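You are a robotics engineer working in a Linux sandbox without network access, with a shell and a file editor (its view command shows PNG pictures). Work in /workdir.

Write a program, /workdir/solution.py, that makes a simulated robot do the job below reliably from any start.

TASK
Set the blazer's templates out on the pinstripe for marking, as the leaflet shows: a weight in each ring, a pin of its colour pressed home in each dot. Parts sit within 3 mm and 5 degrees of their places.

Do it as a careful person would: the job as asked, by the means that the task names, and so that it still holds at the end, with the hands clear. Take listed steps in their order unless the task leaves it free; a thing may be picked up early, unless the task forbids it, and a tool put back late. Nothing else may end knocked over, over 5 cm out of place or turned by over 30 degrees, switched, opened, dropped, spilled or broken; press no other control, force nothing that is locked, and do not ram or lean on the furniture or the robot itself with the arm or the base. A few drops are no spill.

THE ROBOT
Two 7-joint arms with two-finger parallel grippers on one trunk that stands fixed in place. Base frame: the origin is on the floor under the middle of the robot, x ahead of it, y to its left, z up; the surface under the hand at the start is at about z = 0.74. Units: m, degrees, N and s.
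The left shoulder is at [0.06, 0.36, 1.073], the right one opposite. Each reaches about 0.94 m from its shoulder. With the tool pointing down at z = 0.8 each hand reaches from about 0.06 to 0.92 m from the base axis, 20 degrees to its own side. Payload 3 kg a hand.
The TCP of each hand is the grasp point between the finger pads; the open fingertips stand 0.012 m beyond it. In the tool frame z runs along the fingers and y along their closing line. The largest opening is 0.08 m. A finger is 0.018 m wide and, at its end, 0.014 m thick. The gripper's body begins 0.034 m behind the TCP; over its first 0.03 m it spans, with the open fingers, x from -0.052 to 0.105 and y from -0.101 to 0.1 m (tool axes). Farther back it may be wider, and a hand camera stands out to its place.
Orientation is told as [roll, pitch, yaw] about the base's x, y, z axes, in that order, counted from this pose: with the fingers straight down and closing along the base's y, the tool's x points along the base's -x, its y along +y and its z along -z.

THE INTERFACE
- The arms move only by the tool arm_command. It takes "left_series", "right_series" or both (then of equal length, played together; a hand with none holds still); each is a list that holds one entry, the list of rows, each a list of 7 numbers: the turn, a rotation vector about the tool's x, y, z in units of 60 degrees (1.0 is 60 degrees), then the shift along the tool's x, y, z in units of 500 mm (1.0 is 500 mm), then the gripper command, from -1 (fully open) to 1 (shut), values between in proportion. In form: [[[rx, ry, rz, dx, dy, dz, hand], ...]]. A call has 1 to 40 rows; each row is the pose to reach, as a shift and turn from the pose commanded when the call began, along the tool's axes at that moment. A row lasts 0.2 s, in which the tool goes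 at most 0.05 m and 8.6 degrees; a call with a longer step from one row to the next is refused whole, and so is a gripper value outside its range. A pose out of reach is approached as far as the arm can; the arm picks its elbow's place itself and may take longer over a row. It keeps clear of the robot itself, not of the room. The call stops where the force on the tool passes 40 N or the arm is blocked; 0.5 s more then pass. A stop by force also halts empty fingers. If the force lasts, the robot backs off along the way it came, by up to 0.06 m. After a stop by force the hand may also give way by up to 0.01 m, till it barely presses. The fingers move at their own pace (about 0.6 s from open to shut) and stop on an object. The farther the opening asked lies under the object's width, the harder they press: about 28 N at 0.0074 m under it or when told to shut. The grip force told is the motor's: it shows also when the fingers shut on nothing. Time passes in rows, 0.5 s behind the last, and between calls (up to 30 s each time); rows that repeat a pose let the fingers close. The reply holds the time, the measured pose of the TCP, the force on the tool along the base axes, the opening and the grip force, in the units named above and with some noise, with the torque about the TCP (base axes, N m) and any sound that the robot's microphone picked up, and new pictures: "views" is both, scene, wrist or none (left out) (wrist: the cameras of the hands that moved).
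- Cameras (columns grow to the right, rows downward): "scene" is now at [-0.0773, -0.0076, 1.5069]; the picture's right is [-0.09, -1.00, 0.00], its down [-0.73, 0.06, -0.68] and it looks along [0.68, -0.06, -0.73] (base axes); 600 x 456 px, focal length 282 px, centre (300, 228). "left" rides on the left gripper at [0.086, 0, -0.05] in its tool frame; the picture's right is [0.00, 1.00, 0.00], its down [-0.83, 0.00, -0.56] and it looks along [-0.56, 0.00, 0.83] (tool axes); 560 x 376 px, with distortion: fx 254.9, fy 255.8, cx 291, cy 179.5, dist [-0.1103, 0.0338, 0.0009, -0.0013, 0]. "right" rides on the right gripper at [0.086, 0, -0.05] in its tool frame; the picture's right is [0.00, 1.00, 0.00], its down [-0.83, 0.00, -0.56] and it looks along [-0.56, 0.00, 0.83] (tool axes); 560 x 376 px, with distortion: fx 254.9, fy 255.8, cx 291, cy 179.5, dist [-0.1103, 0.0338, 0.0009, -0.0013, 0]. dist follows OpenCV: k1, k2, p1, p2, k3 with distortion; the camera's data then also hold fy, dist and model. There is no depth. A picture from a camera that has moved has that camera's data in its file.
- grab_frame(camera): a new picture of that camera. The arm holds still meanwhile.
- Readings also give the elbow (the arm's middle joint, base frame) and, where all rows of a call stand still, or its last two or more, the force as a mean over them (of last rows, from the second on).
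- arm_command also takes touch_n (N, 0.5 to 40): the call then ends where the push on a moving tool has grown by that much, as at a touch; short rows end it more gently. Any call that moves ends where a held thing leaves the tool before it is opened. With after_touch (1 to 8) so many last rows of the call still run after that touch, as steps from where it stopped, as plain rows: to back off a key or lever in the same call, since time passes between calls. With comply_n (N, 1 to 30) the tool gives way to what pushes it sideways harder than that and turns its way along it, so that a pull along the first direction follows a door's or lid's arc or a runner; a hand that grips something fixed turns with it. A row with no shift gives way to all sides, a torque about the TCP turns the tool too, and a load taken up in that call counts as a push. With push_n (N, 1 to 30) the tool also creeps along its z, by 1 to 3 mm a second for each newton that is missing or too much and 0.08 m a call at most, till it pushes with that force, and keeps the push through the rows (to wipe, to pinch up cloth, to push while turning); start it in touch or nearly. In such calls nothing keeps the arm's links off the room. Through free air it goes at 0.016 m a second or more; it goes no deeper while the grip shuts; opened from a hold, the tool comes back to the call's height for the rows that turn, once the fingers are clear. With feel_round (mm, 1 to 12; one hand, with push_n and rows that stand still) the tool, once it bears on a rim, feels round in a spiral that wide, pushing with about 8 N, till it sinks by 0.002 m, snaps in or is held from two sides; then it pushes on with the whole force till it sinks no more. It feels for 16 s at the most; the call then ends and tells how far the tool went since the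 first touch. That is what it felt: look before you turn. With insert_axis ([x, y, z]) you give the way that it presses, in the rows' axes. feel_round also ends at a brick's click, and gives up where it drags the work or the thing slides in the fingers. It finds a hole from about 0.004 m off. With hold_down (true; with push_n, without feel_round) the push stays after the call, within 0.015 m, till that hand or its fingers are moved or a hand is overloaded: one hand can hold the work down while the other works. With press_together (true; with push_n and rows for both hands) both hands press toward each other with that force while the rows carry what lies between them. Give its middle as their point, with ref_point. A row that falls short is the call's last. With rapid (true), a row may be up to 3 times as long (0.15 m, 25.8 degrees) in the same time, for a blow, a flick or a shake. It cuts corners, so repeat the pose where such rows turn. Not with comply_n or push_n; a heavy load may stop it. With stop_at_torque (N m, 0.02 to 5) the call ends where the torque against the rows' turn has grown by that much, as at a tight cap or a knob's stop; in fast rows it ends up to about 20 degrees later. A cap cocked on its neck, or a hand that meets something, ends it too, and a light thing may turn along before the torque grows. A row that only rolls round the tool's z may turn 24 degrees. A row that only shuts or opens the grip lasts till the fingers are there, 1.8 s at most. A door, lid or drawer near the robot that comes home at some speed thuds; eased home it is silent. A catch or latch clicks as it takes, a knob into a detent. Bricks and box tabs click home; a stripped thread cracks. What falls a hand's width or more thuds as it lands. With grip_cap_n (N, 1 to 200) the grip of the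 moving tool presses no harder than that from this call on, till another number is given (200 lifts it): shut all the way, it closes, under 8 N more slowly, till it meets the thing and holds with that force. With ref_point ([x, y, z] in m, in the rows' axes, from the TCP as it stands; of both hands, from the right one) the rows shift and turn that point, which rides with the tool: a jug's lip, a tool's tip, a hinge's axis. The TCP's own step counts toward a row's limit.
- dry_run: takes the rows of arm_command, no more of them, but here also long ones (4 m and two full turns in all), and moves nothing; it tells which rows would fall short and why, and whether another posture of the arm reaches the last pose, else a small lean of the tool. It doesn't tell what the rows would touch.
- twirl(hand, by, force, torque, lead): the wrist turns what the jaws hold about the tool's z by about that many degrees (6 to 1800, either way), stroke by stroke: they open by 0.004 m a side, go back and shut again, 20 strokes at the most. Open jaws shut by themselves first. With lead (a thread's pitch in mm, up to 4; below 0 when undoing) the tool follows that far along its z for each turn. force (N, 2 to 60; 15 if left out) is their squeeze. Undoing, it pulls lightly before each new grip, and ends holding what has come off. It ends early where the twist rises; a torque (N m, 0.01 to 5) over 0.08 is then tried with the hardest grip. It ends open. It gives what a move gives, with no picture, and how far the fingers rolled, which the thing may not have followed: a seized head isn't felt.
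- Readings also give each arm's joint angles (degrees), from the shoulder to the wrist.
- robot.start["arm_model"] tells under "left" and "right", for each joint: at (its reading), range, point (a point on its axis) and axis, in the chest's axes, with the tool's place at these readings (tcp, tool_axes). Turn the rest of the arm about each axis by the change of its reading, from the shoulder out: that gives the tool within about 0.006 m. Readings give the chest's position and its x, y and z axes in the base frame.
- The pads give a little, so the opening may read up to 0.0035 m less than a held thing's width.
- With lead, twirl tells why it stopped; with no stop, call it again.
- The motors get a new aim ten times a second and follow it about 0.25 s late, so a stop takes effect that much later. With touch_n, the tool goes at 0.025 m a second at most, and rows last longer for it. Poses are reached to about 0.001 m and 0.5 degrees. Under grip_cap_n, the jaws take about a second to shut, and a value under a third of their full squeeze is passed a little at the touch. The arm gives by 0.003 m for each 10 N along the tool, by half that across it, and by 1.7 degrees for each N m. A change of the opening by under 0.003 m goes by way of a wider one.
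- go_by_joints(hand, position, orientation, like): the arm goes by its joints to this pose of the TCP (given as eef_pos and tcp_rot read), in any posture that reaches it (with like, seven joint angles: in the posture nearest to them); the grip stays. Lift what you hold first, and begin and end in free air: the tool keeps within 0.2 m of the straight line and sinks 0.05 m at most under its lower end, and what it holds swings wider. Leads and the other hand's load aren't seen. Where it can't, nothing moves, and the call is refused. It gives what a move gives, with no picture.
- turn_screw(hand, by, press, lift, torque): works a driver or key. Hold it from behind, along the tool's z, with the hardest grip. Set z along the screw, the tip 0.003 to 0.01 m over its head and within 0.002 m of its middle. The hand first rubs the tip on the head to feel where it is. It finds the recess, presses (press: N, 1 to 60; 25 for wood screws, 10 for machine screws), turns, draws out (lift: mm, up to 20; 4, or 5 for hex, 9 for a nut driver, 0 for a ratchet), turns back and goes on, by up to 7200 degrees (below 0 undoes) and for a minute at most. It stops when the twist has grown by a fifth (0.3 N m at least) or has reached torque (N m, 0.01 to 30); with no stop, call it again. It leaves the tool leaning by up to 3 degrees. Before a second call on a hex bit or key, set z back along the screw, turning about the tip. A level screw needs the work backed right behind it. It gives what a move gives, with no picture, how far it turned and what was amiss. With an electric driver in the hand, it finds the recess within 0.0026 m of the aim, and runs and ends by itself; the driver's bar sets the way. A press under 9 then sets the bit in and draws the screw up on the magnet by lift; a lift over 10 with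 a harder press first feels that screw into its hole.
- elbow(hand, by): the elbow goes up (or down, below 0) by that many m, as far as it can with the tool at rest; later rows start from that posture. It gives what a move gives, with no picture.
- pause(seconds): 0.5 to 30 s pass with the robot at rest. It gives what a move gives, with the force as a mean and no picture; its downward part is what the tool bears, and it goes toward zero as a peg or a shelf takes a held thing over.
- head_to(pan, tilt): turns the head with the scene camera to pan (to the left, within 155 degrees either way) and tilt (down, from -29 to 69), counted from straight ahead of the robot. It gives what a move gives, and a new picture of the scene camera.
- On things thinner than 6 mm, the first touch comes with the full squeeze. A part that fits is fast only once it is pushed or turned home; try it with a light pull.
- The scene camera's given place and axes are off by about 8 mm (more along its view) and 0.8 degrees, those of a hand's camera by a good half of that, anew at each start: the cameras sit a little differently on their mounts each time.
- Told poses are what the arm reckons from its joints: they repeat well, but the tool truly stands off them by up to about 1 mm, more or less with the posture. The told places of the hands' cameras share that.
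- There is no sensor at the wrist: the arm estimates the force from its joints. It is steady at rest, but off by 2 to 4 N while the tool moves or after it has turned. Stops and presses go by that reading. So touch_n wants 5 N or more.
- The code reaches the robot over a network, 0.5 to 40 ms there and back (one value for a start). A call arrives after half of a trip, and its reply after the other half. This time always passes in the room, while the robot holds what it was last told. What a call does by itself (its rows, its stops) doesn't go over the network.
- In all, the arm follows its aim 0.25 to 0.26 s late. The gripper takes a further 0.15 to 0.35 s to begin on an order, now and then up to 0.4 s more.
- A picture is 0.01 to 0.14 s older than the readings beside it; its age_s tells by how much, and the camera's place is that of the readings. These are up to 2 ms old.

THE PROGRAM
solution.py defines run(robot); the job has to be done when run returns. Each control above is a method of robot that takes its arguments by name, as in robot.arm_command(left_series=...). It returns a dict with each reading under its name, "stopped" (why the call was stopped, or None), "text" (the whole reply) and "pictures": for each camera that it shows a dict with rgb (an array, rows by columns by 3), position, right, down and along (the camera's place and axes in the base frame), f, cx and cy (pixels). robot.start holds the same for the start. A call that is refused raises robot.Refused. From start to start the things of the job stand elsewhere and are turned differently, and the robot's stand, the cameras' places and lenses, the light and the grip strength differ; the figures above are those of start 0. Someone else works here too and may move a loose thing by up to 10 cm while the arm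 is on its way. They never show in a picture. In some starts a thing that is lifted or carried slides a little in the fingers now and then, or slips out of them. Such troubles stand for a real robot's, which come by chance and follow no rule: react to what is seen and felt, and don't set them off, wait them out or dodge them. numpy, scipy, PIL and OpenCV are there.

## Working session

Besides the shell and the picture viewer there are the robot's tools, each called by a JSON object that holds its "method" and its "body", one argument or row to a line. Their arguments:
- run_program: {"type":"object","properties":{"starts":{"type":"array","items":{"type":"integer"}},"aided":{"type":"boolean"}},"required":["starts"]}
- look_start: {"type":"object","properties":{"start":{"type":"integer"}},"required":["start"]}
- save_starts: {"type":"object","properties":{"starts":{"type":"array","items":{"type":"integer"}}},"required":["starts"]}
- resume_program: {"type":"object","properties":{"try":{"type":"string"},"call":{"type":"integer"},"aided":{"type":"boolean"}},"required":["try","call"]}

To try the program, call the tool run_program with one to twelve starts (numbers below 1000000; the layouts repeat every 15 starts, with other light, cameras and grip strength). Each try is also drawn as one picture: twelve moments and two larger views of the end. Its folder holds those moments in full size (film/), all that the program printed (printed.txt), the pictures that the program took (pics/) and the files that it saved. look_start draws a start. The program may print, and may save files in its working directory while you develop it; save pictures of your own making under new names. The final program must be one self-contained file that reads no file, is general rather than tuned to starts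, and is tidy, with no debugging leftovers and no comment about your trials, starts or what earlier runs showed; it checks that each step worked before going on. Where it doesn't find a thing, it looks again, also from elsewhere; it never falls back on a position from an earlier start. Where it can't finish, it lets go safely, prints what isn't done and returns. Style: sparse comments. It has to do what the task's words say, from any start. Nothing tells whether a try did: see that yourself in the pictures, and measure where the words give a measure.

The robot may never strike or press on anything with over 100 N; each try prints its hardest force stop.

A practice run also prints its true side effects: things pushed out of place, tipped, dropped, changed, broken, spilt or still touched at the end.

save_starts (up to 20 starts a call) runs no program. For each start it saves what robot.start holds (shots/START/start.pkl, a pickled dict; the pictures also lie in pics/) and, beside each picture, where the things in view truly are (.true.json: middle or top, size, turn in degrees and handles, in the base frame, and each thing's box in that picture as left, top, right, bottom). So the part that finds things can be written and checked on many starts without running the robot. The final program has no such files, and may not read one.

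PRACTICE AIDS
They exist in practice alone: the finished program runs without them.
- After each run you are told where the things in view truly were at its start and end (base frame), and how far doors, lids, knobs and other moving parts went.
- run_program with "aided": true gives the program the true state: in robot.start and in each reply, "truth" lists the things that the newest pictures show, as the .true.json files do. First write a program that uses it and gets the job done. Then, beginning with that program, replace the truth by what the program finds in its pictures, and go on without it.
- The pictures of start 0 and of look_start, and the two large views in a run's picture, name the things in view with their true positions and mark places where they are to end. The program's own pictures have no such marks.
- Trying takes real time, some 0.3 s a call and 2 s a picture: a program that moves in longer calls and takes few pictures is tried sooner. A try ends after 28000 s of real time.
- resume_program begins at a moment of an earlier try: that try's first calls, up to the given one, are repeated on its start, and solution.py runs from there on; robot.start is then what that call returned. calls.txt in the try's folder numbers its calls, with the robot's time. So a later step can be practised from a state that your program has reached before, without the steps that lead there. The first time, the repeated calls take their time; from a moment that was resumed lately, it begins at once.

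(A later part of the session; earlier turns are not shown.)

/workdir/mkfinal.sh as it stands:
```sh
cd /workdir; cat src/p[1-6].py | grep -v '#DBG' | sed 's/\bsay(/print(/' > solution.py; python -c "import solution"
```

```bash
cat /tmp/bash_jobs.1000/b62d6a64f491/stdout | tail -30; cd /workdir; sh mkfinal.sh; wc -l solution.py; grep -n "#" solution.py | head -80; grep -n -E "open\(|imwrite|pickle|truth|DBG" solution.py
```

```text
18
2193 solution.py
22:# ---------------------------------------------------------------- geometry
123:# ---------------------------------------------------------------- arms
350:# ---------------------------------------------------------------- pictures
501:# ---------------------------------------------------------------- the kit
555:SEAM = 0.004  # from a template's edge to its dashed line
766:# ---------------------------------------------------------------- fitting shapes to pictures
922:# ---------------------------------------------------------------- finding things
998:        self.low, self.high = board[:2, 3] - [0.35, 0.52], board[:2, 3] + [0.3, 0.7]  # till the edges are seen
1247:        if pin.upright:  # on the bare table there is no room for a needle under the head
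1280:# ---------------------------------------------------------------- grasps
1319:    ready: bool = True  # whether the thing can go on to its place as this grasp holds it
1321:    felt: bool = True  # whether the part between the fingers is thick enough to show in the opening
1322:    stroke: np.ndarray = None  # for shut fingers that push instead of taking hold
1414:# ---------------------------------------------------------------- moving about
1430:        room = np.maximum(room - 0.004, (room + 0.004) / 10)  # the body's margin is given up only at need
1478:            heights = heights[2:]  # a long load droops far if it slides in the fingers
1581:# ---------------------------------------------------------------- getting to know the table
1620:# ---------------------------------------------------------------- the job
1630:    thing: Thing = None  # what has been seen to sit there
1665:    # -------- looking
1768:    # -------- taking and putting down
1947:        if isinstance(thing, Pin):  # one picture tells little of so small a thing's distance
1998:    # -------- pins
2059:    # -------- the steps
2081:                fixture.margin = max(fixture.margin - 0.0015, -0.001)  # the next try may pass closer
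2126:                arm.play([arm.aim], rest=10)  # emptied fingers need time to shut
425:    def open(self):
```

{"method": "run_program", "body": {
  "starts": [150,151,152,153,154,155,156,158]
}}

```text
start 150: the program ran to its end; ended at 1452 s after 807 calls; force stops 0; side effects: none; picture: runs/028_start150/film.png
truly, at the start (base frame, m): collar template middle [0.545, 0.252, 0.75], turned 12.0 degrees; cloth weight middle [0.761, 0.213, 0.755], turned -3.0 degrees; flap template middle [0.55, 0.377, 0.75], turned 178.0 degrees; cloth weight middle [0.872, 0.273, 0.755], turned -30.0 degrees; cuff template middle [0.453, -0.472, 0.75], turned 177.0 degrees; cloth weight middle [0.769, 0.101, 0.755], turned 5.0 degrees; lapel template middle [0.556, -0.358, 0.75], turned 175.0 degrees; cloth weight middle [0.78, 0.01, 0.755], turned 90.0 degrees; red marking pin middle [0.731, -0.231, 0.746], turned -170.0 degrees; blue marking pin middle [0.727, -0.433, 0.746], turned 178.0 degrees; blue marking pin middle [0.748, -0.157, 0.746], turned -148.0 degrees; red marking pin middle [0.8, -0.073, 0.746], turned 11.0 degrees; red marking pin middle [0.81, -0.377, 0.746], turned 112.0 degrees; small button back middle [0.55, 0.49, 0.747], turned 164.0 degrees
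truly, at the end (base frame, m): collar template middle [0.662, 0.048, 0.768], turned -90.0 degrees; cloth weight middle [0.559, -0.182, 0.776], turned -33.0 degrees; flap template middle [0.663, -0.152, 0.768], turned -90.0 degrees; cloth weight middle [0.562, 0.114, 0.776], turned -44.0 degrees; cuff template middle [0.557, 0.075, 0.768], turned -90.0 degrees; cloth weight middle [0.661, 0.002, 0.776], turned -25.0 degrees; lapel template middle [0.56, -0.125, 0.768], turned -90.0 degrees; cloth weight middle [0.66, -0.186, 0.776], turned 45.0 degrees; red marking pin middle [0.666, 0.1, 0.765], turned 1.0 degrees; blue marking pin middle [0.652, -0.106, 0.765], turned 169.0 degrees; blue marking pin middle [0.562, 0.029, 0.765], turned 119.0 degrees; red marking pin middle [0.54, -0.059, 0.765], turned -160.0 degrees; red marking pin middle [0.544, -0.098, 0.765], turned -163.0 degrees; large satin button shell middle [0.53, 0.575, 0.745], turned 90.0 degrees; large button back middle [0.625, 0.485, 0.747], turned 90.0 degrees; small satin button shell middle [0.527, 0.715, 0.745], turned 90.0 degrees
Setback: the flap template is no longer where it was.
Setback: the left arm was stopped: stopped in row 9 (left hand): the held thing left the tool; the commanded pose is now the measured one.
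Setback: the blue pin did not come up.
All templates, pins and weights are in place.

start 151: the program ran to its end; ended at 1246 s after 716 calls; force stops 0; side effects: none; picture: runs/028_start151/film.png
truly, at the start (base frame, m): collar template middle [0.615, 0.301, 0.75], turned 0.0 degrees; cloth weight middle [0.759, 0.285, 0.755], turned 94.0 degrees; flap template middle [0.551, 0.439, 0.75], turned -161.0 degrees; cloth weight middle [0.787, 0.214, 0.755], turned 111.0 degrees; cuff template middle [0.504, -0.446, 0.75], turned 176.0 degrees; cloth weight middle [0.849, 0.326, 0.755], turned -84.0 degrees; lapel template middle [0.508, -0.278, 0.75], turned 154.0 degrees; cloth weight middle [0.771, 0.023, 0.755], turned -150.0 degrees; red marking pin middle [0.656, -0.253, 0.746], turned 46.0 degrees; blue marking pin middle [0.75, 0.139, 0.746], turned -20.0 degrees; blue marking pin middle [0.805, -0.125, 0.746], turned 29.0 degrees; red marking pin middle [0.794, 0.112, 0.746], turned -18.0 degrees; red marking pin middle [0.772, -0.305, 0.746], turned -179.0 degrees; large button back middle [0.625, 0.535, 0.747], turned 90.0 degrees; small button back middle [0.55, 0.54, 0.747], turned 164.0 degrees; leaflet middle [0.929, -0.004, 0.873], turned -90.0 degrees
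truly, at the end (base frame, m): collar template middle [0.662, 0.099, 0.768], turned -90.0 degrees; cloth weight middle [0.558, -0.133, 0.776], turned 64.0 degrees; flap template middle [0.663, -0.101, 0.768], turned -90.0 degrees; cloth weight middle [0.661, 0.053, 0.776], turned 112.0 degrees; cuff template middle [0.558, 0.125, 0.768], turned -90.0 degrees; cloth weight middle [0.562, 0.164, 0.776], turned -113.0 degrees; lapel template middle [0.559, -0.074, 0.768], turned -90.0 degrees; cloth weight middle [0.66, -0.136, 0.776], turned 150.0 degrees; red marking pin middle [0.544, -0.048, 0.765], turned 60.0 degrees; blue marking pin middle [0.562, 0.079, 0.765], turned 44.0 degrees; blue marking pin middle [0.652, -0.056, 0.765], turned -30.0 degrees; red marking pin middle [0.666, 0.15, 0.765], turned -30.0 degrees; red marking pin middle [0.54, -0.009, 0.765], turned -176.0 degrees; small button back middle [0.55, 0.54, 0.747], turned 164.0 degrees; large satin button shell middle [0.53, 0.625, 0.745], turned 90.0 degrees; large button back middle [0.625, 0.535, 0.747], turned 90.0 degrees
Setback: the right arm was stopped: stopped in row 9 (right hand): the held thing left the tool; the commanded pose is now the measured one.
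All templates, pins and weights are in place.

start 152: the program ran to its end; ended at 1127 s after 627 calls; force stops 0; side effects: none; picture: runs/028_start152/film.png
truly, at the start (base frame, m): collar template middle [0.631, 0.144, 0.75], turned 9.0 degrees; cloth weight middle [0.893, 0.128, 0.755], turned -172.0 degrees; flap template middle [0.542, 0.281, 0.75], turned -150.0 degrees; cloth weight middle [0.849, 0.264, 0.755], turned -149.0 degrees; cuff template middle [0.751, -0.566, 0.75], turned 137.0 degrees; cloth weight middle [0.806, -0.07, 0.755], turned 91.0 degrees; lapel template middle [0.641, -0.42, 0.75], turned 177.0 degrees; cloth weight middle [0.825, -0.144, 0.755], turned -122.0 degrees; red marking pin middle [0.806, -0.343, 0.764], turned 95.0 degrees; blue marking pin middle [0.819, -0.453, 0.746], turned 89.0 degrees; blue marking pin middle [0.898, -0.426, 0.746], turned -153.0 degrees; red marking pin middle [0.792, -0.208, 0.746], turned -178.0 degrees; red marking pin middle [0.581, -0.348, 0.761], turned -103.0 degrees; large button back middle [0.675, 0.385, 0.747], turned 90.0 degrees; small button back middle [0.6, 0.39, 0.747], turned 164.0 degrees
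truly, at the end (base frame, m): collar template middle [0.712, -0.052, 0.768], turned -90.0 degrees; cloth weight middle [0.608, -0.283, 0.776], turned 158.0 degrees; flap template middle [0.712, -0.251, 0.768], turned -90.0 degrees; cloth weight middle [0.612, 0.014, 0.776], turned -149.0 degrees; cuff template middle [0.608, -0.024, 0.768], turned -90.0 degrees; cloth weight middle [0.711, -0.098, 0.776], turned 121.0 degrees; lapel template middle [0.609, -0.225, 0.768], turned -90.0 degrees; cloth weight middle [0.709, -0.287, 0.776], turned 178.0 degrees; red marking pin middle [0.594, -0.198, 0.765], turned 50.0 degrees; blue marking pin middle [0.702, -0.206, 0.765], turned 0.0 degrees; blue marking pin middle [0.612, -0.071, 0.765], turned 0.0 degrees; red marking pin middle [0.716, 0.0, 0.765], turned -15.0 degrees; red marking pin middle [0.59, -0.159, 0.765], turned -88.0 degrees; large satin button shell middle [0.58, 0.475, 0.745], turned 90.0 degrees; small button back middle [0.575, 0.545, 0.747], turned -159.0 degrees; small satin button shell middle [0.577, 0.615, 0.745], turned 90.0 degrees
All templates, pins and weights are in place.

start 153: the program ran to its end; ended at 1298 s after 741 calls; force stops 0; side effects: none; picture: runs/028_start153/film.png
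truly, at the start (base frame, m): collar template middle [0.637, 0.254, 0.75], turned -2.0 degrees; cloth weight middle [0.793, 0.23, 0.755], turned 111.0 degrees; flap template middle [0.665, 0.368, 0.75], turned 169.0 degrees; cloth weight middle [0.784, 0.115, 0.755], turned 31.0 degrees; cuff template middle [0.545, -0.454, 0.75], turned -175.0 degrees; cloth weight middle [0.82, 0.32, 0.755], turned 129.0 degrees; lapel template middle [0.617, -0.323, 0.75], turned 179.0 degrees; cloth weight middle [0.777, 0.001, 0.755], turned 16.0 degrees; red marking pin middle [0.734, 0.143, 0.746], turned -9.0 degrees; blue marking pin middle [0.765, 0.057, 0.746], turned -62.0 degrees; blue marking pin middle [0.824, -0.368, 0.746], turned -60.0 degrees; red marking pin middle [0.544, -0.056, 0.764], turned 155.0 degrees; red marking pin middle [0.647, -0.106, 0.764], turned -108.0 degrees; small button back middle [0.55, 0.49, 0.747], turned 164.0 degrees; large button back middle [0.625, 0.485, 0.747], turned 90.0 degrees
truly, at the end (base frame, m): collar template middle [0.663, 0.048, 0.768], turned -90.0 degrees; cloth weight middle [0.558, -0.183, 0.776], turned 81.0 degrees; flap template middle [0.662, -0.151, 0.768], turned -90.0 degrees; cloth weight middle [0.662, 0.002, 0.776], turned -14.0 degrees; cuff template middle [0.558, 0.075, 0.768], turned -90.0 degrees; cloth weight middle [0.562, 0.115, 0.776], turned 70.0 degrees; lapel template middle [0.559, -0.125, 0.768], turned -90.0 degrees; cloth weight middle [0.66, -0.187, 0.776], turned -44.0 degrees; red marking pin middle [0.544, -0.098, 0.765], turned -45.0 degrees; blue marking pin middle [0.652, -0.106, 0.765], turned -32.0 degrees; blue marking pin middle [0.562, 0.029, 0.765], turned -32.0 degrees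; red marking pin middle [0.54, -0.059, 0.765], turned -34.0 degrees; red marking pin middle [0.666, 0.1, 0.765], turned 58.0 degrees; large satin button shell middle [0.53, 0.575, 0.745], turned 90.0 degrees; small button back middle [0.525, 0.645, 0.747], turned -159.0 degrees; large button back middle [0.625, 0.485, 0.747], turned 90.0 degrees
Setback: the collar template is no longer where it was.
All templates, pins and weights are in place.

start 154: the program ran to its end; ended at 1244 s after 697 calls; force stops 0; side effects: none; picture: runs/028_start154/film.png
truly, at the start (base frame, m): collar template middle [0.719, 0.177, 0.75], turned -5.0 degrees; cloth weight middle [0.878, 0.15, 0.755], turned 143.0 degrees; flap template middle [0.644, 0.305, 0.75], turned -172.0 degrees; cloth weight middle [0.825, 0.285, 0.755], turned 40.0 degrees; cuff template middle [0.56, -0.578, 0.75], turned -143.0 degrees; cloth weight middle [0.77, 0.032, 0.755], turned 78.0 degrees; lapel template middle [0.618, -0.423, 0.75], turned 179.0 degrees; cloth weight middle [0.758, -0.123, 0.755], turned 32.0 degrees; red marking pin middle [0.723, 0.022, 0.762], turned 56.0 degrees; blue marking pin middle [0.773, -0.047, 0.746], turned -5.0 degrees; blue marking pin middle [0.864, -0.448, 0.746], turned 176.0 degrees; red marking pin middle [0.728, -0.325, 0.746], turned 174.0 degrees; red marking pin middle [0.889, -0.395, 0.746], turned 78.0 degrees; large button back middle [0.625, 0.385, 0.747], turned 90.0 degrees; small button back middle [0.55, 0.39, 0.747], turned 164.0 degrees; leaflet middle [0.92, -0.124, 0.873], turned -89.0 degrees
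truly, at the end (base frame, m): collar template middle [0.662, -0.051, 0.768], turned -90.0 degrees; cloth weight middle [0.558, -0.282, 0.776], turned 146.0 degrees; flap template middle [0.662, -0.251, 0.768], turned -90.0 degrees; cloth weight middle [0.562, 0.014, 0.776], turned 40.0 degrees; cuff template middle [0.557, -0.026, 0.768], turned -90.0 degrees; cloth weight middle [0.661, -0.098, 0.776], turned 48.0 degrees; lapel template middle [0.559, -0.224, 0.768], turned -90.0 degrees; cloth weight middle [0.659, -0.286, 0.776], turned -28.0 degrees; red marking pin middle [0.666, 0.0, 0.765], turned 56.0 degrees; blue marking pin middle [0.652, -0.206, 0.765], turned -31.0 degrees; blue marking pin middle [0.562, -0.071, 0.765], turned -165.0 degrees; red marking pin middle [0.54, -0.159, 0.765], turned 1.0 degrees; red marking pin middle [0.544, -0.198, 0.765], turned -155.0 degrees; large satin button shell middle [0.53, 0.475, 0.745], turned 90.0 degrees; small button back middle [0.525, 0.545, 0.747], turned -159.0 degrees; small satin button shell middle [0.527, 0.615, 0.745], turned 90.0 degrees
All templates, pins and weights are in place.

start 155: the program ran to its end; ended at 1141 s after 657 calls; force stops 0; side effects: none; picture: runs/028_start155/film.png
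truly, at the start (base frame, m): collar template middle [0.576, 0.234, 0.75], turned -4.0 degrees; cloth weight middle [0.73, 0.247, 0.755], turned 135.0 degrees; flap template middle [0.589, 0.39, 0.75], turned -21.0 degrees; cloth weight middle [0.78, 0.078, 0.755], turned -54.0 degrees; cuff template middle [0.555, -0.491, 0.75], turned 37.0 degrees; cloth weight middle [0.743, 0.332, 0.755], turned 5.0 degrees; lapel template middle [0.574, -0.341, 0.75], turned -180.0 degrees; cloth weight middle [0.854, 0.273, 0.755], turned 49.0 degrees; red marking pin middle [0.731, -0.323, 0.746], turned 60.0 degrees; blue marking pin middle [0.735, -0.392, 0.746], turned -96.0 degrees; blue marking pin middle [0.777, -0.463, 0.746], turned 162.0 degrees; red marking pin middle [0.795, -0.034, 0.746], turned 25.0 degrees; red marking pin middle [0.738, -0.202, 0.746], turned 58.0 degrees; small button back middle [0.55, 0.49, 0.747], turned 164.0 degrees; large button back middle [0.625, 0.485, 0.747], turned 90.0 degrees
truly, at the end (base frame, m): collar template middle [0.661, 0.048, 0.768], turned -90.0 degrees; cloth weight middle [0.661, 0.002, 0.776], turned 90.0 degrees; flap template middle [0.662, -0.152, 0.768], turned -90.0 degrees; cloth weight middle [0.658, -0.186, 0.776], turned -114.0 degrees; cuff template middle [0.557, 0.075, 0.768], turned -90.0 degrees; cloth weight middle [0.558, -0.184, 0.776], turned 5.0 degrees; lapel template middle [0.559, -0.124, 0.768], turned -90.0 degrees; cloth weight middle [0.562, 0.114, 0.776], turned 19.0 degrees; red marking pin middle [0.544, -0.098, 0.765], turned -178.0 degrees; blue marking pin middle [0.652, -0.106, 0.765], turned 165.0 degrees; blue marking pin middle [0.562, 0.029, 0.765], turned -167.0 degrees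; red marking pin middle [0.666, 0.1, 0.765], turned -179.0 degrees; red marking pin middle [0.54, -0.059, 0.765], turned 162.0 degrees; small button back middle [0.55, 0.49, 0.747], turned 164.0 degrees; large satin button shell middle [0.53, 0.575, 0.745], turned 90.0 degrees; small button back middle [0.525, 0.645, 0.747], turned -159.0 degrees
All templates, pins and weights are in place.

start 156: the program ran to its end; ended at 1469 s after 830 calls; force stops 0; side effects: none; picture: runs/028_start156/film.png
truly, at the start (base frame, m): collar template middle [0.615, 0.25, 0.75], turned 2.0 degrees; cloth weight middle [0.769, 0.202, 0.755], turned -136.0 degrees; flap template middle [0.474, 0.381, 0.75], turned -168.0 degrees; cloth weight middle [0.733, 0.345, 0.755], turned -167.0 degrees; cuff template middle [0.577, -0.425, 0.75], turned -2.0 degrees; cloth weight middle [0.891, 0.248, 0.755], turned -35.0 degrees; lapel template middle [0.616, -0.313, 0.75], turned -176.0 degrees; cloth weight middle [0.78, -0.006, 0.755], turned -61.0 degrees; red marking pin middle [0.702, -0.063, 0.765], turned -117.0 degrees; blue marking pin middle [0.713, -0.435, 0.746], turned 58.0 degrees; blue marking pin middle [0.581, -0.538, 0.746], turned 44.0 degrees; red marking pin middle [0.747, 0.003, 0.746], turned 10.0 degrees; red marking pin middle [0.764, -0.397, 0.746], turned 10.0 degrees; large button back middle [0.625, 0.485, 0.747], turned 90.0 degrees; small button back middle [0.55, 0.49, 0.747], turned 164.0 degrees
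truly, at the end (base frame, m): collar template middle [0.662, 0.048, 0.768], turned -90.0 degrees; cloth weight middle [0.661, 0.002, 0.776], turned 180.0 degrees; flap template middle [0.662, -0.152, 0.768], turned -90.0 degrees; cloth weight middle [0.733, 0.345, 0.755], turned -167.0 degrees; cuff template middle [0.558, 0.075, 0.768], turned -90.0 degrees; cloth weight middle [0.561, 0.112, 0.776], turned -20.0 degrees; lapel template middle [0.559, -0.124, 0.768], turned -90.0 degrees; cloth weight middle [0.659, -0.186, 0.776], turned -106.0 degrees; red marking pin middle [0.54, -0.059, 0.765], turned -77.0 degrees; blue marking pin middle [0.652, -0.106, 0.765], turned 162.0 degrees; blue marking pin middle [0.562, 0.029, 0.765], turned 0.0 degrees; red marking pin middle [0.666, 0.1, 0.765], turned 87.0 degrees; red marking pin middle [0.544, -0.098, 0.765], turned -177.0 degrees; small button back middle [0.55, 0.49, 0.747], turned 164.0 degrees; large satin button shell middle [0.53, 0.575, 0.745], turned 90.0 degrees; small button back middle [0.525, 0.645, 0.747], turned -159.0 degrees
Setback: the flap template is no longer where it was.
Setback: the weight did not come up.
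Setback: nothing was found for the weight on the lapel.
Setback: nothing was found for the weight on the lapel.
Setback: nothing was found for the weight on the lapel.
Setback: nothing was found for the weight on the lapel.
Setback: nothing was found for the weight on the lapel.
Setback: nothing was found for the weight on the lapel.
Not done: weight on the lapel.

start 158: the program ran to its end; ended at 1119 s after 647 calls; force stops 0; side effects: none; picture: runs/028_start158/film.png
truly, at the start (base frame, m): collar template middle [0.546, 0.23, 0.752], turned -163.0 degrees; cloth weight middle [0.788, 0.255, 0.755], turned -119.0 degrees; flap template middle [0.663, 0.374, 0.75], turned 0.0 degrees; cloth weight middle [0.768, 0.161, 0.755], turned 67.0 degrees; cuff template middle [0.59, -0.473, 0.75], turned 143.0 degrees; cloth weight middle [0.782, 0.081, 0.755], turned -95.0 degrees; lapel template middle [0.619, -0.32, 0.75], turned 174.0 degrees; cloth weight middle [0.777, -0.018, 0.755], turned -154.0 degrees; red marking pin middle [0.731, -0.172, 0.746], turned 8.0 degrees; blue marking pin middle [0.693, -0.102, 0.765], turned 153.0 degrees; blue marking pin middle [0.756, -0.353, 0.746], turned 163.0 degrees; red marking pin middle [0.606, -0.102, 0.765], turned 27.0 degrees; red marking pin middle [0.875, -0.325, 0.746], turned -102.0 degrees
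truly, at the end (base frame, m): collar template middle [0.662, 0.048, 0.768], turned -90.0 degrees; cloth weight middle [0.562, 0.114, 0.776], turned -179.0 degrees; flap template middle [0.663, -0.151, 0.768], turned -90.0 degrees; cloth weight middle [0.559, -0.182, 0.776], turned 37.0 degrees; cuff template middle [0.558, 0.075, 0.768], turned -90.0 degrees; cloth weight middle [0.661, 0.002, 0.776], turned -140.0 degrees; lapel template middle [0.559, -0.124, 0.768], turned -90.0 degrees; cloth weight middle [0.659, -0.186, 0.776], turned 146.0 degrees; red marking pin middle [0.54, -0.059, 0.765], turned -149.0 degrees; blue marking pin middle [0.652, -0.106, 0.765], turned 15.0 degrees; blue marking pin middle [0.562, 0.029, 0.765], turned 164.0 degrees; red marking pin middle [0.666, 0.1, 0.765], turned 17.0 degrees; red marking pin middle [0.544, -0.098, 0.765], turned -180.0 degrees; small button back middle [0.55, 0.49, 0.747], turned 164.0 degrees; large satin button shell middle [0.53, 0.575, 0.745], turned 90.0 degrees; small button back middle [0.525, 0.645, 0.747], turned -159.0 degrees
All templates, pins and weights are in place.
```

View /workdir/runs/028_start156/film.png

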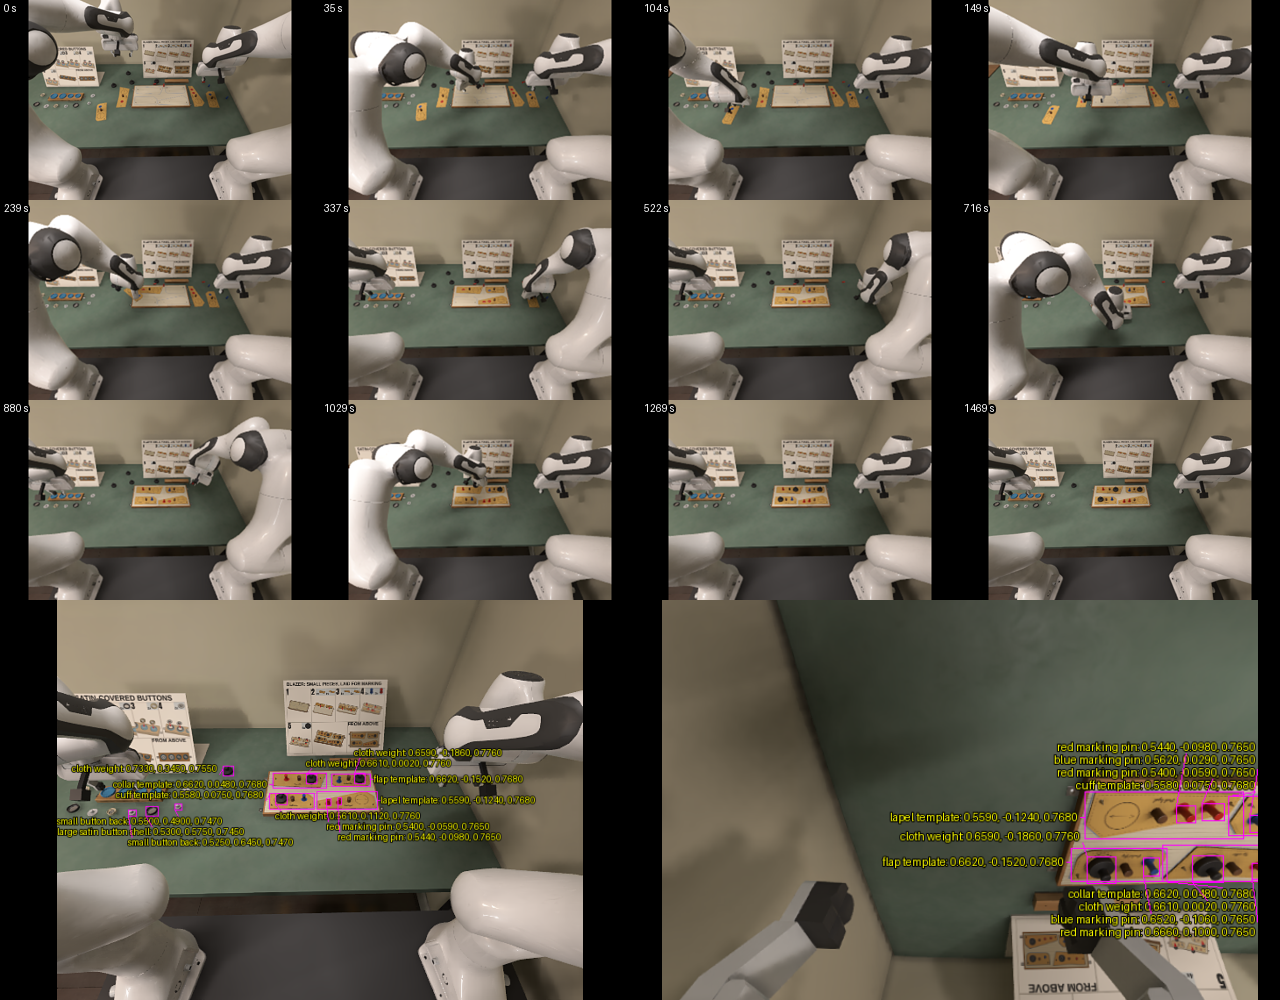

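```bash
cd /workdir; cat dev/pp.py; ls runs/028_start156/ ; ls runs/028_start156/pics | wc -l; head -5 runs/028_start156/calls.txt; cat src/p4.py
```

```text
import cv2,numpy as np,json,glob,sys
d='/workdir/runs/%s/pics/'%sys.argv[1]
F=sorted(glob.glob(d+'*.json'),key=lambda f:int(f.split('/')[-1].split('_')[0]))
if '-' in sys.argv[2]:
    lo,hi=map(int,sys.argv[2].split('-'))
    for f in F:
        if lo<=int(f.split('/')[-1].split('_')[0])<=hi:
            j=json.load(open(f)); print(f.split('/')[-1][:5],*(np.array(j['position'])*1e3).round().astype(int),end='; ')
else:
    I=[cv2.imread(glob.glob(d+'%03d_*.png'%int(n))[0]) for n in sys.argv[2:]]
    for i,n in zip(I,sys.argv[2:]): cv2.putText(i,n,(5,20),0,0.6,(0,255,255),2)
    if len(I)%2: I.append(I[0]*0)
    cv2.imwrite('/workdir/m.png',np.vstack([np.hstack(I[i:i+2]) for i in range(0,len(I),2)]))
calls.txt
film
film.png
pics
printed.txt
solution.py
404
1 1.2 s go_by_joints
2 3.4 s go_by_joints
3 5.9 s go_by_joints
4 6.6 s arm_command
5 10.2 s go_by_joints
# ---------------------------------------------------------------- finding things

def blobs(view, mask, radius, z):
    """The middles of patches about as thick as a round thing of that radius at that height."""
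    depth = cv2.distanceTransform(ndimage.binary_fill_holes(mask).astype(np.uint8), cv2.DIST_L2, 5)
    labels, count = ndimage.label(depth > 1.5)
    for label, box in enumerate(ndimage.find_objects(labels, count), 1):
        patch = depth[box] * (labels[box] == label)
        corner = np.array([box[1].start, box[0].start])
        spot = view.on_level(corner + np.unravel_index(patch.argmax(), patch.shape)[::-1], z)
        expected = radius * view.focal[0] / max(apply(inverse(view.camera), spot)[2], 0.01)
        if 0.5 * expected < patch.max() < 2.2 * expected:
            cores, number = ndimage.label(patch > 0.55 * patch.max())
            for middle in ndimage.center_of_mass(patch, cores, range(1, number + 1)):
                yield corner + middle[::-1]


def likeness(poses, points, images):
    """For each pose, the mean of the views' images at the points that it carries."""
    placed = apply_each(np.asarray(poses), points)
    return np.mean([sample(image, view.project(placed)).mean(1) for view, image in images.items()], 0)


def search(poses, score, spread):
    """The best score and pose among these poses and random changes of the best one."""
    chance, poses = np.random.default_rng(0), np.asarray(poses)
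    for size in (1, 0.7, 0.4, 0.2):
        best = poses[score(poses).argmax()]
        poses = np.array([best] + [varied(best, change) for change in chance.normal(0, size, (120, 6)) * spread])
    scores = score(poses)
    return scores.max(), poses[scores.argmax()]


def slopes(step, steepest):
    """Tilts in all directions, about so many degrees apart."""
    return [np.eye(3)] + [turn([*way * np.radians(angle), 0]) for angle in range(step, steepest + 1, step)
                          for way in circle(min(6 * angle // step, 14))]


def lying(middle, direction):
    """The pose of a pin whose head has that middle and whose needle points that way."""
    axes = euler(yaw=direction) @ euler(pitch=-90)
    return frame(middle - axes[:, 2] * HEAD / 2, axes)


def end_over_end(pose):
    return pose @ frame(HEAD * UP, euler(roll=180))


def needle_contrast(pose, views, obstacles):
    """How plainly a thin line shows where a pin in this pose has its needle."""
    points = apply(pose, np.outer(np.linspace(-0.003, -0.011, 9), UP))
    total = 0.0
    for view in views:
        pixels = view.project(points)
        across = unit(pixels[-1] - pixels[0])[::-1] * [1, -1]
        clear = in_sight(points, view.camera[:3, 3], [Pin('', pose), *obstacles]) & (sample(view.open, pixels) > 0.99)
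        if clear.sum() < 3:
            continue
        scale = view.focal[0] * 0.001 / length(points[0] - view.camera[:3, 3])
        spots = pixels[clear, None] + across * np.arange(-7, 8)[:, None] * (1.6 + scale) / 4
        red, green = (np.log(np.maximum(sample(plane, spots), 1)) for plane in view.rgb[:2])
        for profile in (red, -red / 2, 3 * (red - green)):
            ridge = profile[:, 4:-4] - np.maximum(profile[:, :-8], profile[:, 8:])
            total += scale * np.clip(np.median(ridge, 0).max(), 0, 0.25)
    return total


class Scene:
    """What is known to stand on the table."""

    def __init__(self, board):
        self.board = Board(board)
        self.table = board[2, 3] - BOARD_HEIGHT
        self.fixtures = [self.board] + [Peg(board @ frame([*(pattern.place + hole), 0]))
                                        for pattern in PATTERNS.values() for hole in pattern.holes]
        self.low, self.high = board[:2, 3] - [0.35, 0.52], board[:2, 3] + [0.3, 0.7]  # till the edges are seen
        self.things = []

    def obstacles(self, *but):
        return self.fixtures + [thing for thing in self.things if thing not in but]

    def named(self, *names):
        return [thing for thing in self.things if thing.name in names]

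    def place_of(self, name):
        return self.board.pose @ frame([*PATTERNS[name].place, 0])

    def room(self, points, but=(), limit=0.03):
        """Distance from each point to the walls and to what stands on the table, up to a limit."""
        room = np.minimum(np.minimum(points[..., 1] - self.low[1], self.high[0] - points[..., 0]), limit)
        low, high = points.reshape(-1, 3).min(0), points.reshape(-1, 3).max(0)
        for obstacle in self.obstacles(*but):
            if length(obstacle.position - np.clip(obstacle.position, low, high)) < obstacle.size + limit:
                room = np.minimum(room, obstacle.distance(points))
        return room

    def level_at(self, point, but=()):
        """The height of what a thing would rest on there."""
        on_board = (abs(apply(inverse(self.board.pose), point)[:2]) < BOARD_HALF).all()
        sheets = [sheet.position[2] + SHEET for sheet in self.named(*PATTERNS)
                  if sheet not in but and beyond(sheet.pattern.outline, apply(inverse(sheet.pose), point)) < 0]
        racks = [rack.position[2] for rack in self.fixtures
                 if isinstance(rack, Rack) and rack.distance(at_height(point, self.table)) < 0]
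        return max([self.table + BOARD_HEIGHT * on_board] + sheets + racks)

    def is_open_ground(self, point):
        return (self.low < point[:2]).all() and (point[:2] < self.high).all() and all(
            fixture.distance(point) > -0.002 for fixture in self.fixtures if isinstance(fixture, Leaflet))

    def best_views(self, views, point, count, radius=0.015):
        def worth(view):
            ray = view.camera[:3, 3] - point
            around = view.project(point + rim(radius, 0, 12)[0])
            return sample(view.open, around).mean() ** 3 * unit(ray)[2] ** 2 / length(ray)

        ranked = sorted(((worth(view), i) for i, view in enumerate(views)), reverse=True)
        return [views[i] for value, i in ranked[:count] if value > max(0.5, 0.25 * ranked[0][0])]

    def find_furniture(self, views):
        ground = plan_of(at_height(self.board.position, self.table), (0.55, 0.85), 0.003)
        seen, bare, white = np.zeros((3, *ground.shape[:2]), bool)
        for view in views:
            pixels, (red, green, blue) = view.project(ground), view.rgb
            steep = unit(view.camera[:3, 3] - ground)[..., 2] > 0.5
            seen |= steep & (sample(view.open, pixels) > 0.5)
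            bare |= ndimage.binary_opening(steep & (sample(view.table, pixels) > 0.5))
            pale = (abs(red / green - 1) < 0.12) * (blue > 0.9 * green) * view.open
            white |= steep & (sample(pale, pixels) > 0.5)
        labels = ndimage.label(ndimage.binary_opening(bare, iterations=3))[0]
        top = ground[(np.bincount(labels.ravel()) > 1500)[labels] & (labels > 0)][:, :2]
        if len(top):
            self.low, self.high = top.min(0), top.max(0)
        beside_board = block(apply(inverse(self.board.pose), ground), BOARD_HALF + 0.02, -1, 1) > 0
        paper = np.where(white & ~bare, 1.0, -1.0) * seen * beside_board * (ground[..., 0] < self.high[0] - 0.05)
        points = grid(np.arange(-0.2235, 0.225, 0.003), np.arange(-0.0135, 0.024, 0.003)).reshape(-1, 2)
        inside = np.where((abs(points[:, 0]) < Leaflet.half_width) & (points[:, 1] > 0), 1, -1)
        for _ in range(2):
            score, pose = match(paper, ground, points, inside, np.arange(-110, -69, 1.0))
            dbg('leaflet', score, pose is not None and (pose[:3, 3] * 1e3, heading(pose[:3, 0])))  #DBG
            if score > 0.45:
                self.fixtures.append(Leaflet(pose))
                paper *= self.fixtures[-1].distance(ground) > 0.03
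        self.find_rack(views)

    def find_rack(self, views):
        def mosaic(images, ground):
            pixels = [view.project(ground) for view in views]
            cover = sum(sample(view.open, where) for view, where in zip(views, pixels))
            return sum(sample(image, where) for image, where in zip(images, pixels)) / np.maximum(cover, 1)

        wood = [(view.card > 0.12) * view.open for view in views]
        ground = plan_of(at_height(self.board.position + [0.17, 0, 0], self.table + Rack.height), (0.06, 0.4), 0.002)
        points = plan_of(0, Rack.half + 0.008, 0.002).reshape(-1, 3)
        inside = np.where(block(points, Rack.half, -1, 1) < 0, 1, -1)
        score, pose = match(mosaic(wood, ground), ground, points, inside, np.arange(-110, -69, 2))
        dbg('rack', score)  #DBG
        if score > 0.25:
            holes = [np.clip(view.dark - blur(view.dark, 2.5), 0, 0.3) * cv2.erode(blur(mask, 2), np.ones((5, 5)))
                     for view, mask in zip(views, wood)]
            ground = plan_of(pose[:3, 3], (0.04, 0.09), 0.0005)
            spots = mosaic(holes, ground) * (Rack(pose).distance(ground - 0.02 * UP) < -0.009)
            finer = match(spots, ground, np.outer(np.arange(-2, 3), [0.04, 0]), 1,
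                          heading(pose[:3, 0]) + np.arange(-2, 2.1, 0.5))[1]
            self.fixtures.append(Rack(pose if finer is None else finer))

    def line_of_sight(self, view, pixel, low, high, step):
        return np.array([view.on_level(pixel, self.table + z) for z in np.arange(low, high, step)])

    def find_dots(self, views, colour):
        """The places of the coloured dots that have card round them."""
        masks = {view: blur((getattr(view, colour) > 0.2) * view.open, 1) for view in views}
        dots = []
        for view in views:
            for pixel in blobs(view, masks[view] > 0.5, DOT_RADIUS, self.table):
                ray = self.line_of_sight(view, pixel, SHEET, 0.065, 0.001)
                spot = ray[len(ray) // 4]
                around = sample((view.card > 0.18) * view.open, view.project(spot + rim(0.016, 0, 12)[0])).mean()
                if around > 0.7 and self.is_open_ground(spot) and all(length(ray - dot).min() > 0.008 for dot in dots):
                    near = {seen: masks[seen] for seen in [view] + self.best_views(views, spot, 4)}
                    scores = likeness([frame(point) for point in ray], rim(0.009, 0, 16)[0], near)
                    resting = [abs(point[2] - SHEET - self.level_at(point, self.things)) < 0.0006 for point in ray]
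                    dots.append(ray[(scores + 0.08 * np.array(resting)).argmax()])
        return dots

    def sunk(self, points):
        """How deep each point lies in the table or the board."""
        return np.maximum(self.table - points[..., 2], -self.board.distance(points))

    def guess_template(self, name, anchor, dot, views):
        """Turns and tilts a template about one of its dots till it covers the most card and print."""
        card = {view: view.signed(view.card > 0.18) for view in views}
        printed = {view: view.printed for view in views}
        pattern = PATTERNS[name]
        seam, beside = (at_height(pattern.sides(by, 0.012)[0] - anchor, 0) for by in (-SEAM, 0.003))
        ring = rim(RING_RADIUS, 0, 20, pattern.ring - anchor)[0]

        def score(poses):
            sunk = self.sunk(apply_each(poses, seam)).max(1)
            return (likeness(poses, seam, card) - likeness(poses, beside, card) / 2 + likeness(poses, ring, printed)
                    + likeness(poses, seam, printed) / 2 - 8 * sunk.clip(0))

        turns = np.array([frame(axes=euler(yaw=yaw)) for yaw in range(0, 360, 4)])
        level = search(frame(dot) @ turns, score, [0, 0, 0, 0, 0, 0.02])
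        tilts = np.vstack([frame(dot, slope) @ turns for slope in slopes(8, 32)])
        tilted = search(tilts, score, [0.001] * 3 + [0.05] * 3)
        value, pose = tilted if tilted[0] > level[0] + 0.1 else level
        return value, Template(name, pose @ frame([*-anchor, -SHEET]))

    def find_templates(self, views):
        guesses = []
        for colour in sorted({pattern.colour for name, pattern in PATTERNS.items() if not self.named(name)}):
            for dot, (name, pattern) in product(self.find_dots(views, colour), PATTERNS.items()):
                near = self.best_views(views, dot, 3, 0.06)
                for anchor in pattern.dots if near and pattern.colour == colour and not self.named(name) else ():
                    score, template = self.guess_template(name, anchor, dot, near)
                    if score > 0.35:
                        guesses.append((score / 2 + self.refit(template, near), template, dot))
        for score, template, dot in sorted(guesses, key=lambda guess: -guess[0]):
            if _S.get('v'): print('   guess %.2f' % score, (dot * 1e3).round(), template.name, told(template))  #DBG
            if not any(other.name == template.name or length(other.dots - dot).min() < 0.008
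                       for other in self.named(*PATTERNS)):
                share = self.refit(template, self.best_views(views, template.position, 4, 0.06))
                template.share = (score, share)  #DBG
                if _S.get('v'): print('      -> %.2f' % share, told(template))  #DBG
                if share > 0.5:
                    self.things.append(template)

    def black_spots(self, views):
        """Where a weight may stand, each place with the line of sight and the pictures that show it best."""
        spots = []
        for view in views:
            mask = cv2.morphologyEx(blur(view.black, 1.5), cv2.MORPH_OPEN, np.ones((7, 7))) > 0.5
            for pixel in blobs(view, mask, 0.85 * WEIGHT_RADIUS, self.table + DISC):
                spot = view.on_level(pixel, self.board.position[2] + DISC)
                spot = view.on_level(pixel, self.level_at(spot) + Weight.centre[2]) - Weight.centre
                steep = unit(view.camera[:3, 3] - spot)[2] > 0.6
                if steep and self.is_open_ground(spot) and all(length(spot - other) > 0.004 for other in spots):
                    spots.append(spot)
                    near = list(dict.fromkeys(self.best_views(views, spot, 3) + [view]))[:3]
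                    yield spot, self.line_of_sight(view, pixel, 0.008, 0.055, 0.003), near

    def find_weights(self, views):
        def wanted(spot):
            known = self.named('weight')
            return len(known) < len(PATTERNS) and all(length((other.position - spot)[:2]) > 0.03 for other in known)

        spots, doubtful = list(self.black_spots(views)), []
        for spot, _, near in spots:
            share, weight = self.try_weight(frame(spot), near) if wanted(spot) else (0, None)
            if share > 0.8:
                self.things.append(weight)
            elif share > 0.6:
                doubtful.append((share + 0.1, weight))
        doubtful += [self.try_tipped_weight(ray, near) for spot, ray, near in spots if wanted(spot) and len(near) > 1]
        for share, weight in sorted(doubtful, key=lambda tried: -tried[0]):
            if share > 0.35 and wanted(weight.position):
                self.things.append(weight)

    def try_weight(self, pose, views):
        """Fits a weight near that pose; gives how much of it the pictures bear out, and the weight."""
        def blackness(points):
            pixels = {view: view.project(apply(weight.pose, points)) for view in views}
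            shown = sum(sample(view.open, where).sum() for view, where in pixels.items())
            return sum(sample(view.black, where).sum() for view, where in pixels.items()) / max(shown, 1)

        weight = Weight(pose)
        share = fit(weight, views, self.obstacles(), weight.tumbling if weight.tilted else None, (8, 4, 2))
        ground = max(self.level_at(point) for point in weight.position + rim(0.014, 0, 8)[0])
        if not weight.tilted and 0.0005 < abs(ground - weight.position[2]) < 0.006:
            weight.pose = frame(at_height(weight.position, ground))
            share = fit(weight, views, self.obstacles(), None, (4, 2))
        face = np.vstack([rim(radius, DISC, 12)[0] for radius in (0.006, 0.012, 0.017)])
        weight.share = (share, blackness(face), blackness(Weight.knob))  #DBG
        if _S.get('v') and share > 0.3: print('      -> ', np.array(weight.share), told(weight))  #DBG
        if weight.tilted:
            share -= 0.2 * (1 - blackness(Weight.knob)) + 30 * self.unrest(weight.pose[None])[0]
        return share * (blackness(face) > (0.65 if weight.tilted else 0.75)), weight

    def unrest(self, poses):
        """How far a weight in each pose is from bearing on something on both sides of its middle."""
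        points = apply_each(poses, Weight.body)
        room = np.minimum(self.room(points), points[..., 2] - self.table)
        along = ((points - apply_each(poses, Weight.centre[None]))[..., :2] * unit(poses[:, None, :2, 2])).sum(-1)
        gaps = [abs(np.where(side * along >= 0, room, 1).min(1)) for side in (-1, 1)]
        return np.maximum(np.max(gaps, 0) - 0.002, 0)

    def try_tipped_weight(self, ray, views):
        def score(poses):
            return likeness(poses, Weight.body, black) - 15 * self.unrest(poses)

        black = {view: blur(view.signed(view.black), 1) for view in views}
        centred = np.array([[frame(point, slope) for point in ray] for slope in slopes(18, 126)])
        guesses = np.array([along[score(along).argmax()] for along in centred @ frame(-Weight.centre)])
        return max((self.try_weight(search([guess], score, [0.002] * 3 + [0.1] * 3)[1], views)
                    for guess in guesses[np.argsort(-score(guesses))[:12]]), key=lambda tried: tried[0])

    def find_pins(self, views):
        for colour in ('red', 'blue'):
            masks = {view: view.signed(getattr(view, colour) > 0.2) for view in views}
            for view, sheet in product(views, self.named(*PATTERNS)):
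                for dot in sheet.pattern.dots:
                    view.paint(masks[view], apply(sheet.pose, rim(DOT_RADIUS + 0.001, SHEET, 16, dot)[0]), 0, 1)
            for view in views:
                for pixel in blobs(view, masks[view] > 0, PIN_RADIUS, self.table + 0.015):
                    ray = self.line_of_sight(view, pixel, 0.006, 0.05, 0.003)
                    known = any(other.distance(ray).min() < 0.002 for other in self.named(colour))
                    if not known and self.is_open_ground(ray[0]) and unit(ray[1] - ray[0])[2] > 0.55:
                        self.find_pin_on(ray, colour, {seen: masks[seen] for seen in self.best_views(views, ray[4], 5)})

    def find_pin_on(self, ray, colour, masks):
        """Tries lying and standing pins along a line of sight."""
        inner = np.vstack([rim(0.003, z, 4)[0] for z in np.linspace(0.002, HEAD - 0.002, 6)])
        above = [(point, point[2] - self.level_at(point)) for point in ray]
        families = ([lying(point + (PIN_RADIUS - height) * UP, direction) @ frame(along * UP)
                     for point, height in above if abs(height - PIN_RADIUS) < 0.002
                     for direction in range(0, 180, 12) for along in (-0.006, -0.003, 0, 0.003, 0.006)],
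                    [frame(point - along * UP) for point, height in above for along in (0.006, 0.012, 0.018)
                     if -0.004 < height - along < 0.003 or 0 < self.room(point - along * UP, self.things) < NEEDLE])
        found = []
        for poses in families:
            if poses and masks:
                scores = likeness(poses, inner, {view: blur(mask, 1.5) for view, mask in masks.items()})
                pin = Pin(colour, poses[scores.argmax()])
                found.append((self.refit(pin, list(masks)), pin))
        share, pin = max(found, key=lambda entry: entry[0], default=(0, None))
        if share > 0.55 and all(length(other.middle - pin.middle) > 0.009 for other in self.named(colour)):
            pin.share = [f[0] for f in found]  #DBG
            self.things.append(pin)
            self.find_needle(pin, list(masks))

    def find_needle(self, pin, views):
        """Turns a pin so that its needle is where one shows; gives how sure that is."""
        if pin.upright:  # on the bare table there is no room for a needle under the head
            if pin.standing == (pin.middle[2] < self.table + HEAD / 2 + 0.008):
                pin.pose = end_over_end(pin.pose)
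            return 1.0
        this, other = (needle_contrast(pose, views, self.obstacles(pin)) for pose in (pin.pose, end_over_end(pin.pose)))
        pin.needle = (this, other)  #DBG
        if other > this:
            pin.pose = end_over_end(pin.pose)
        return abs(this - other)

    def refit(self, thing, views):
        """Fits a thing where it lies; one that fits badly may lie tilted on something."""
        def fitted(each, spread, reaches):
            share = fit(each, views, self.obstacles(thing), spread, reaches)
            return share * (self.sunk(each.position) < 0.005)

        perched = copy(thing)
        share = fitted(thing, None, (7, 4, 2, 2))
        if thing.tilted:
            share = fitted(thing, [0.6 * spread for spread in thing.tumbling], (7, 4, 2, 2))
        if share < 0.8 and len(views) > 1:
            better = fitted(perched, thing.tumbling, (14, 10, 7, 4, 2, 2))
            if better > share + 0.12:
                thing.pose, share = perched.pose, better
        thing.pose = shifted(thing.pose, np.clip(self.table - apply(thing.pose, thing.body)[:, 2].min(), 0, 0.002) * UP)
        return share

    def find_things(self, views):
        """Adds the things that are not known yet."""
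        self.find_templates(views)
        self.find_weights(views)
        self.find_pins(views)
```

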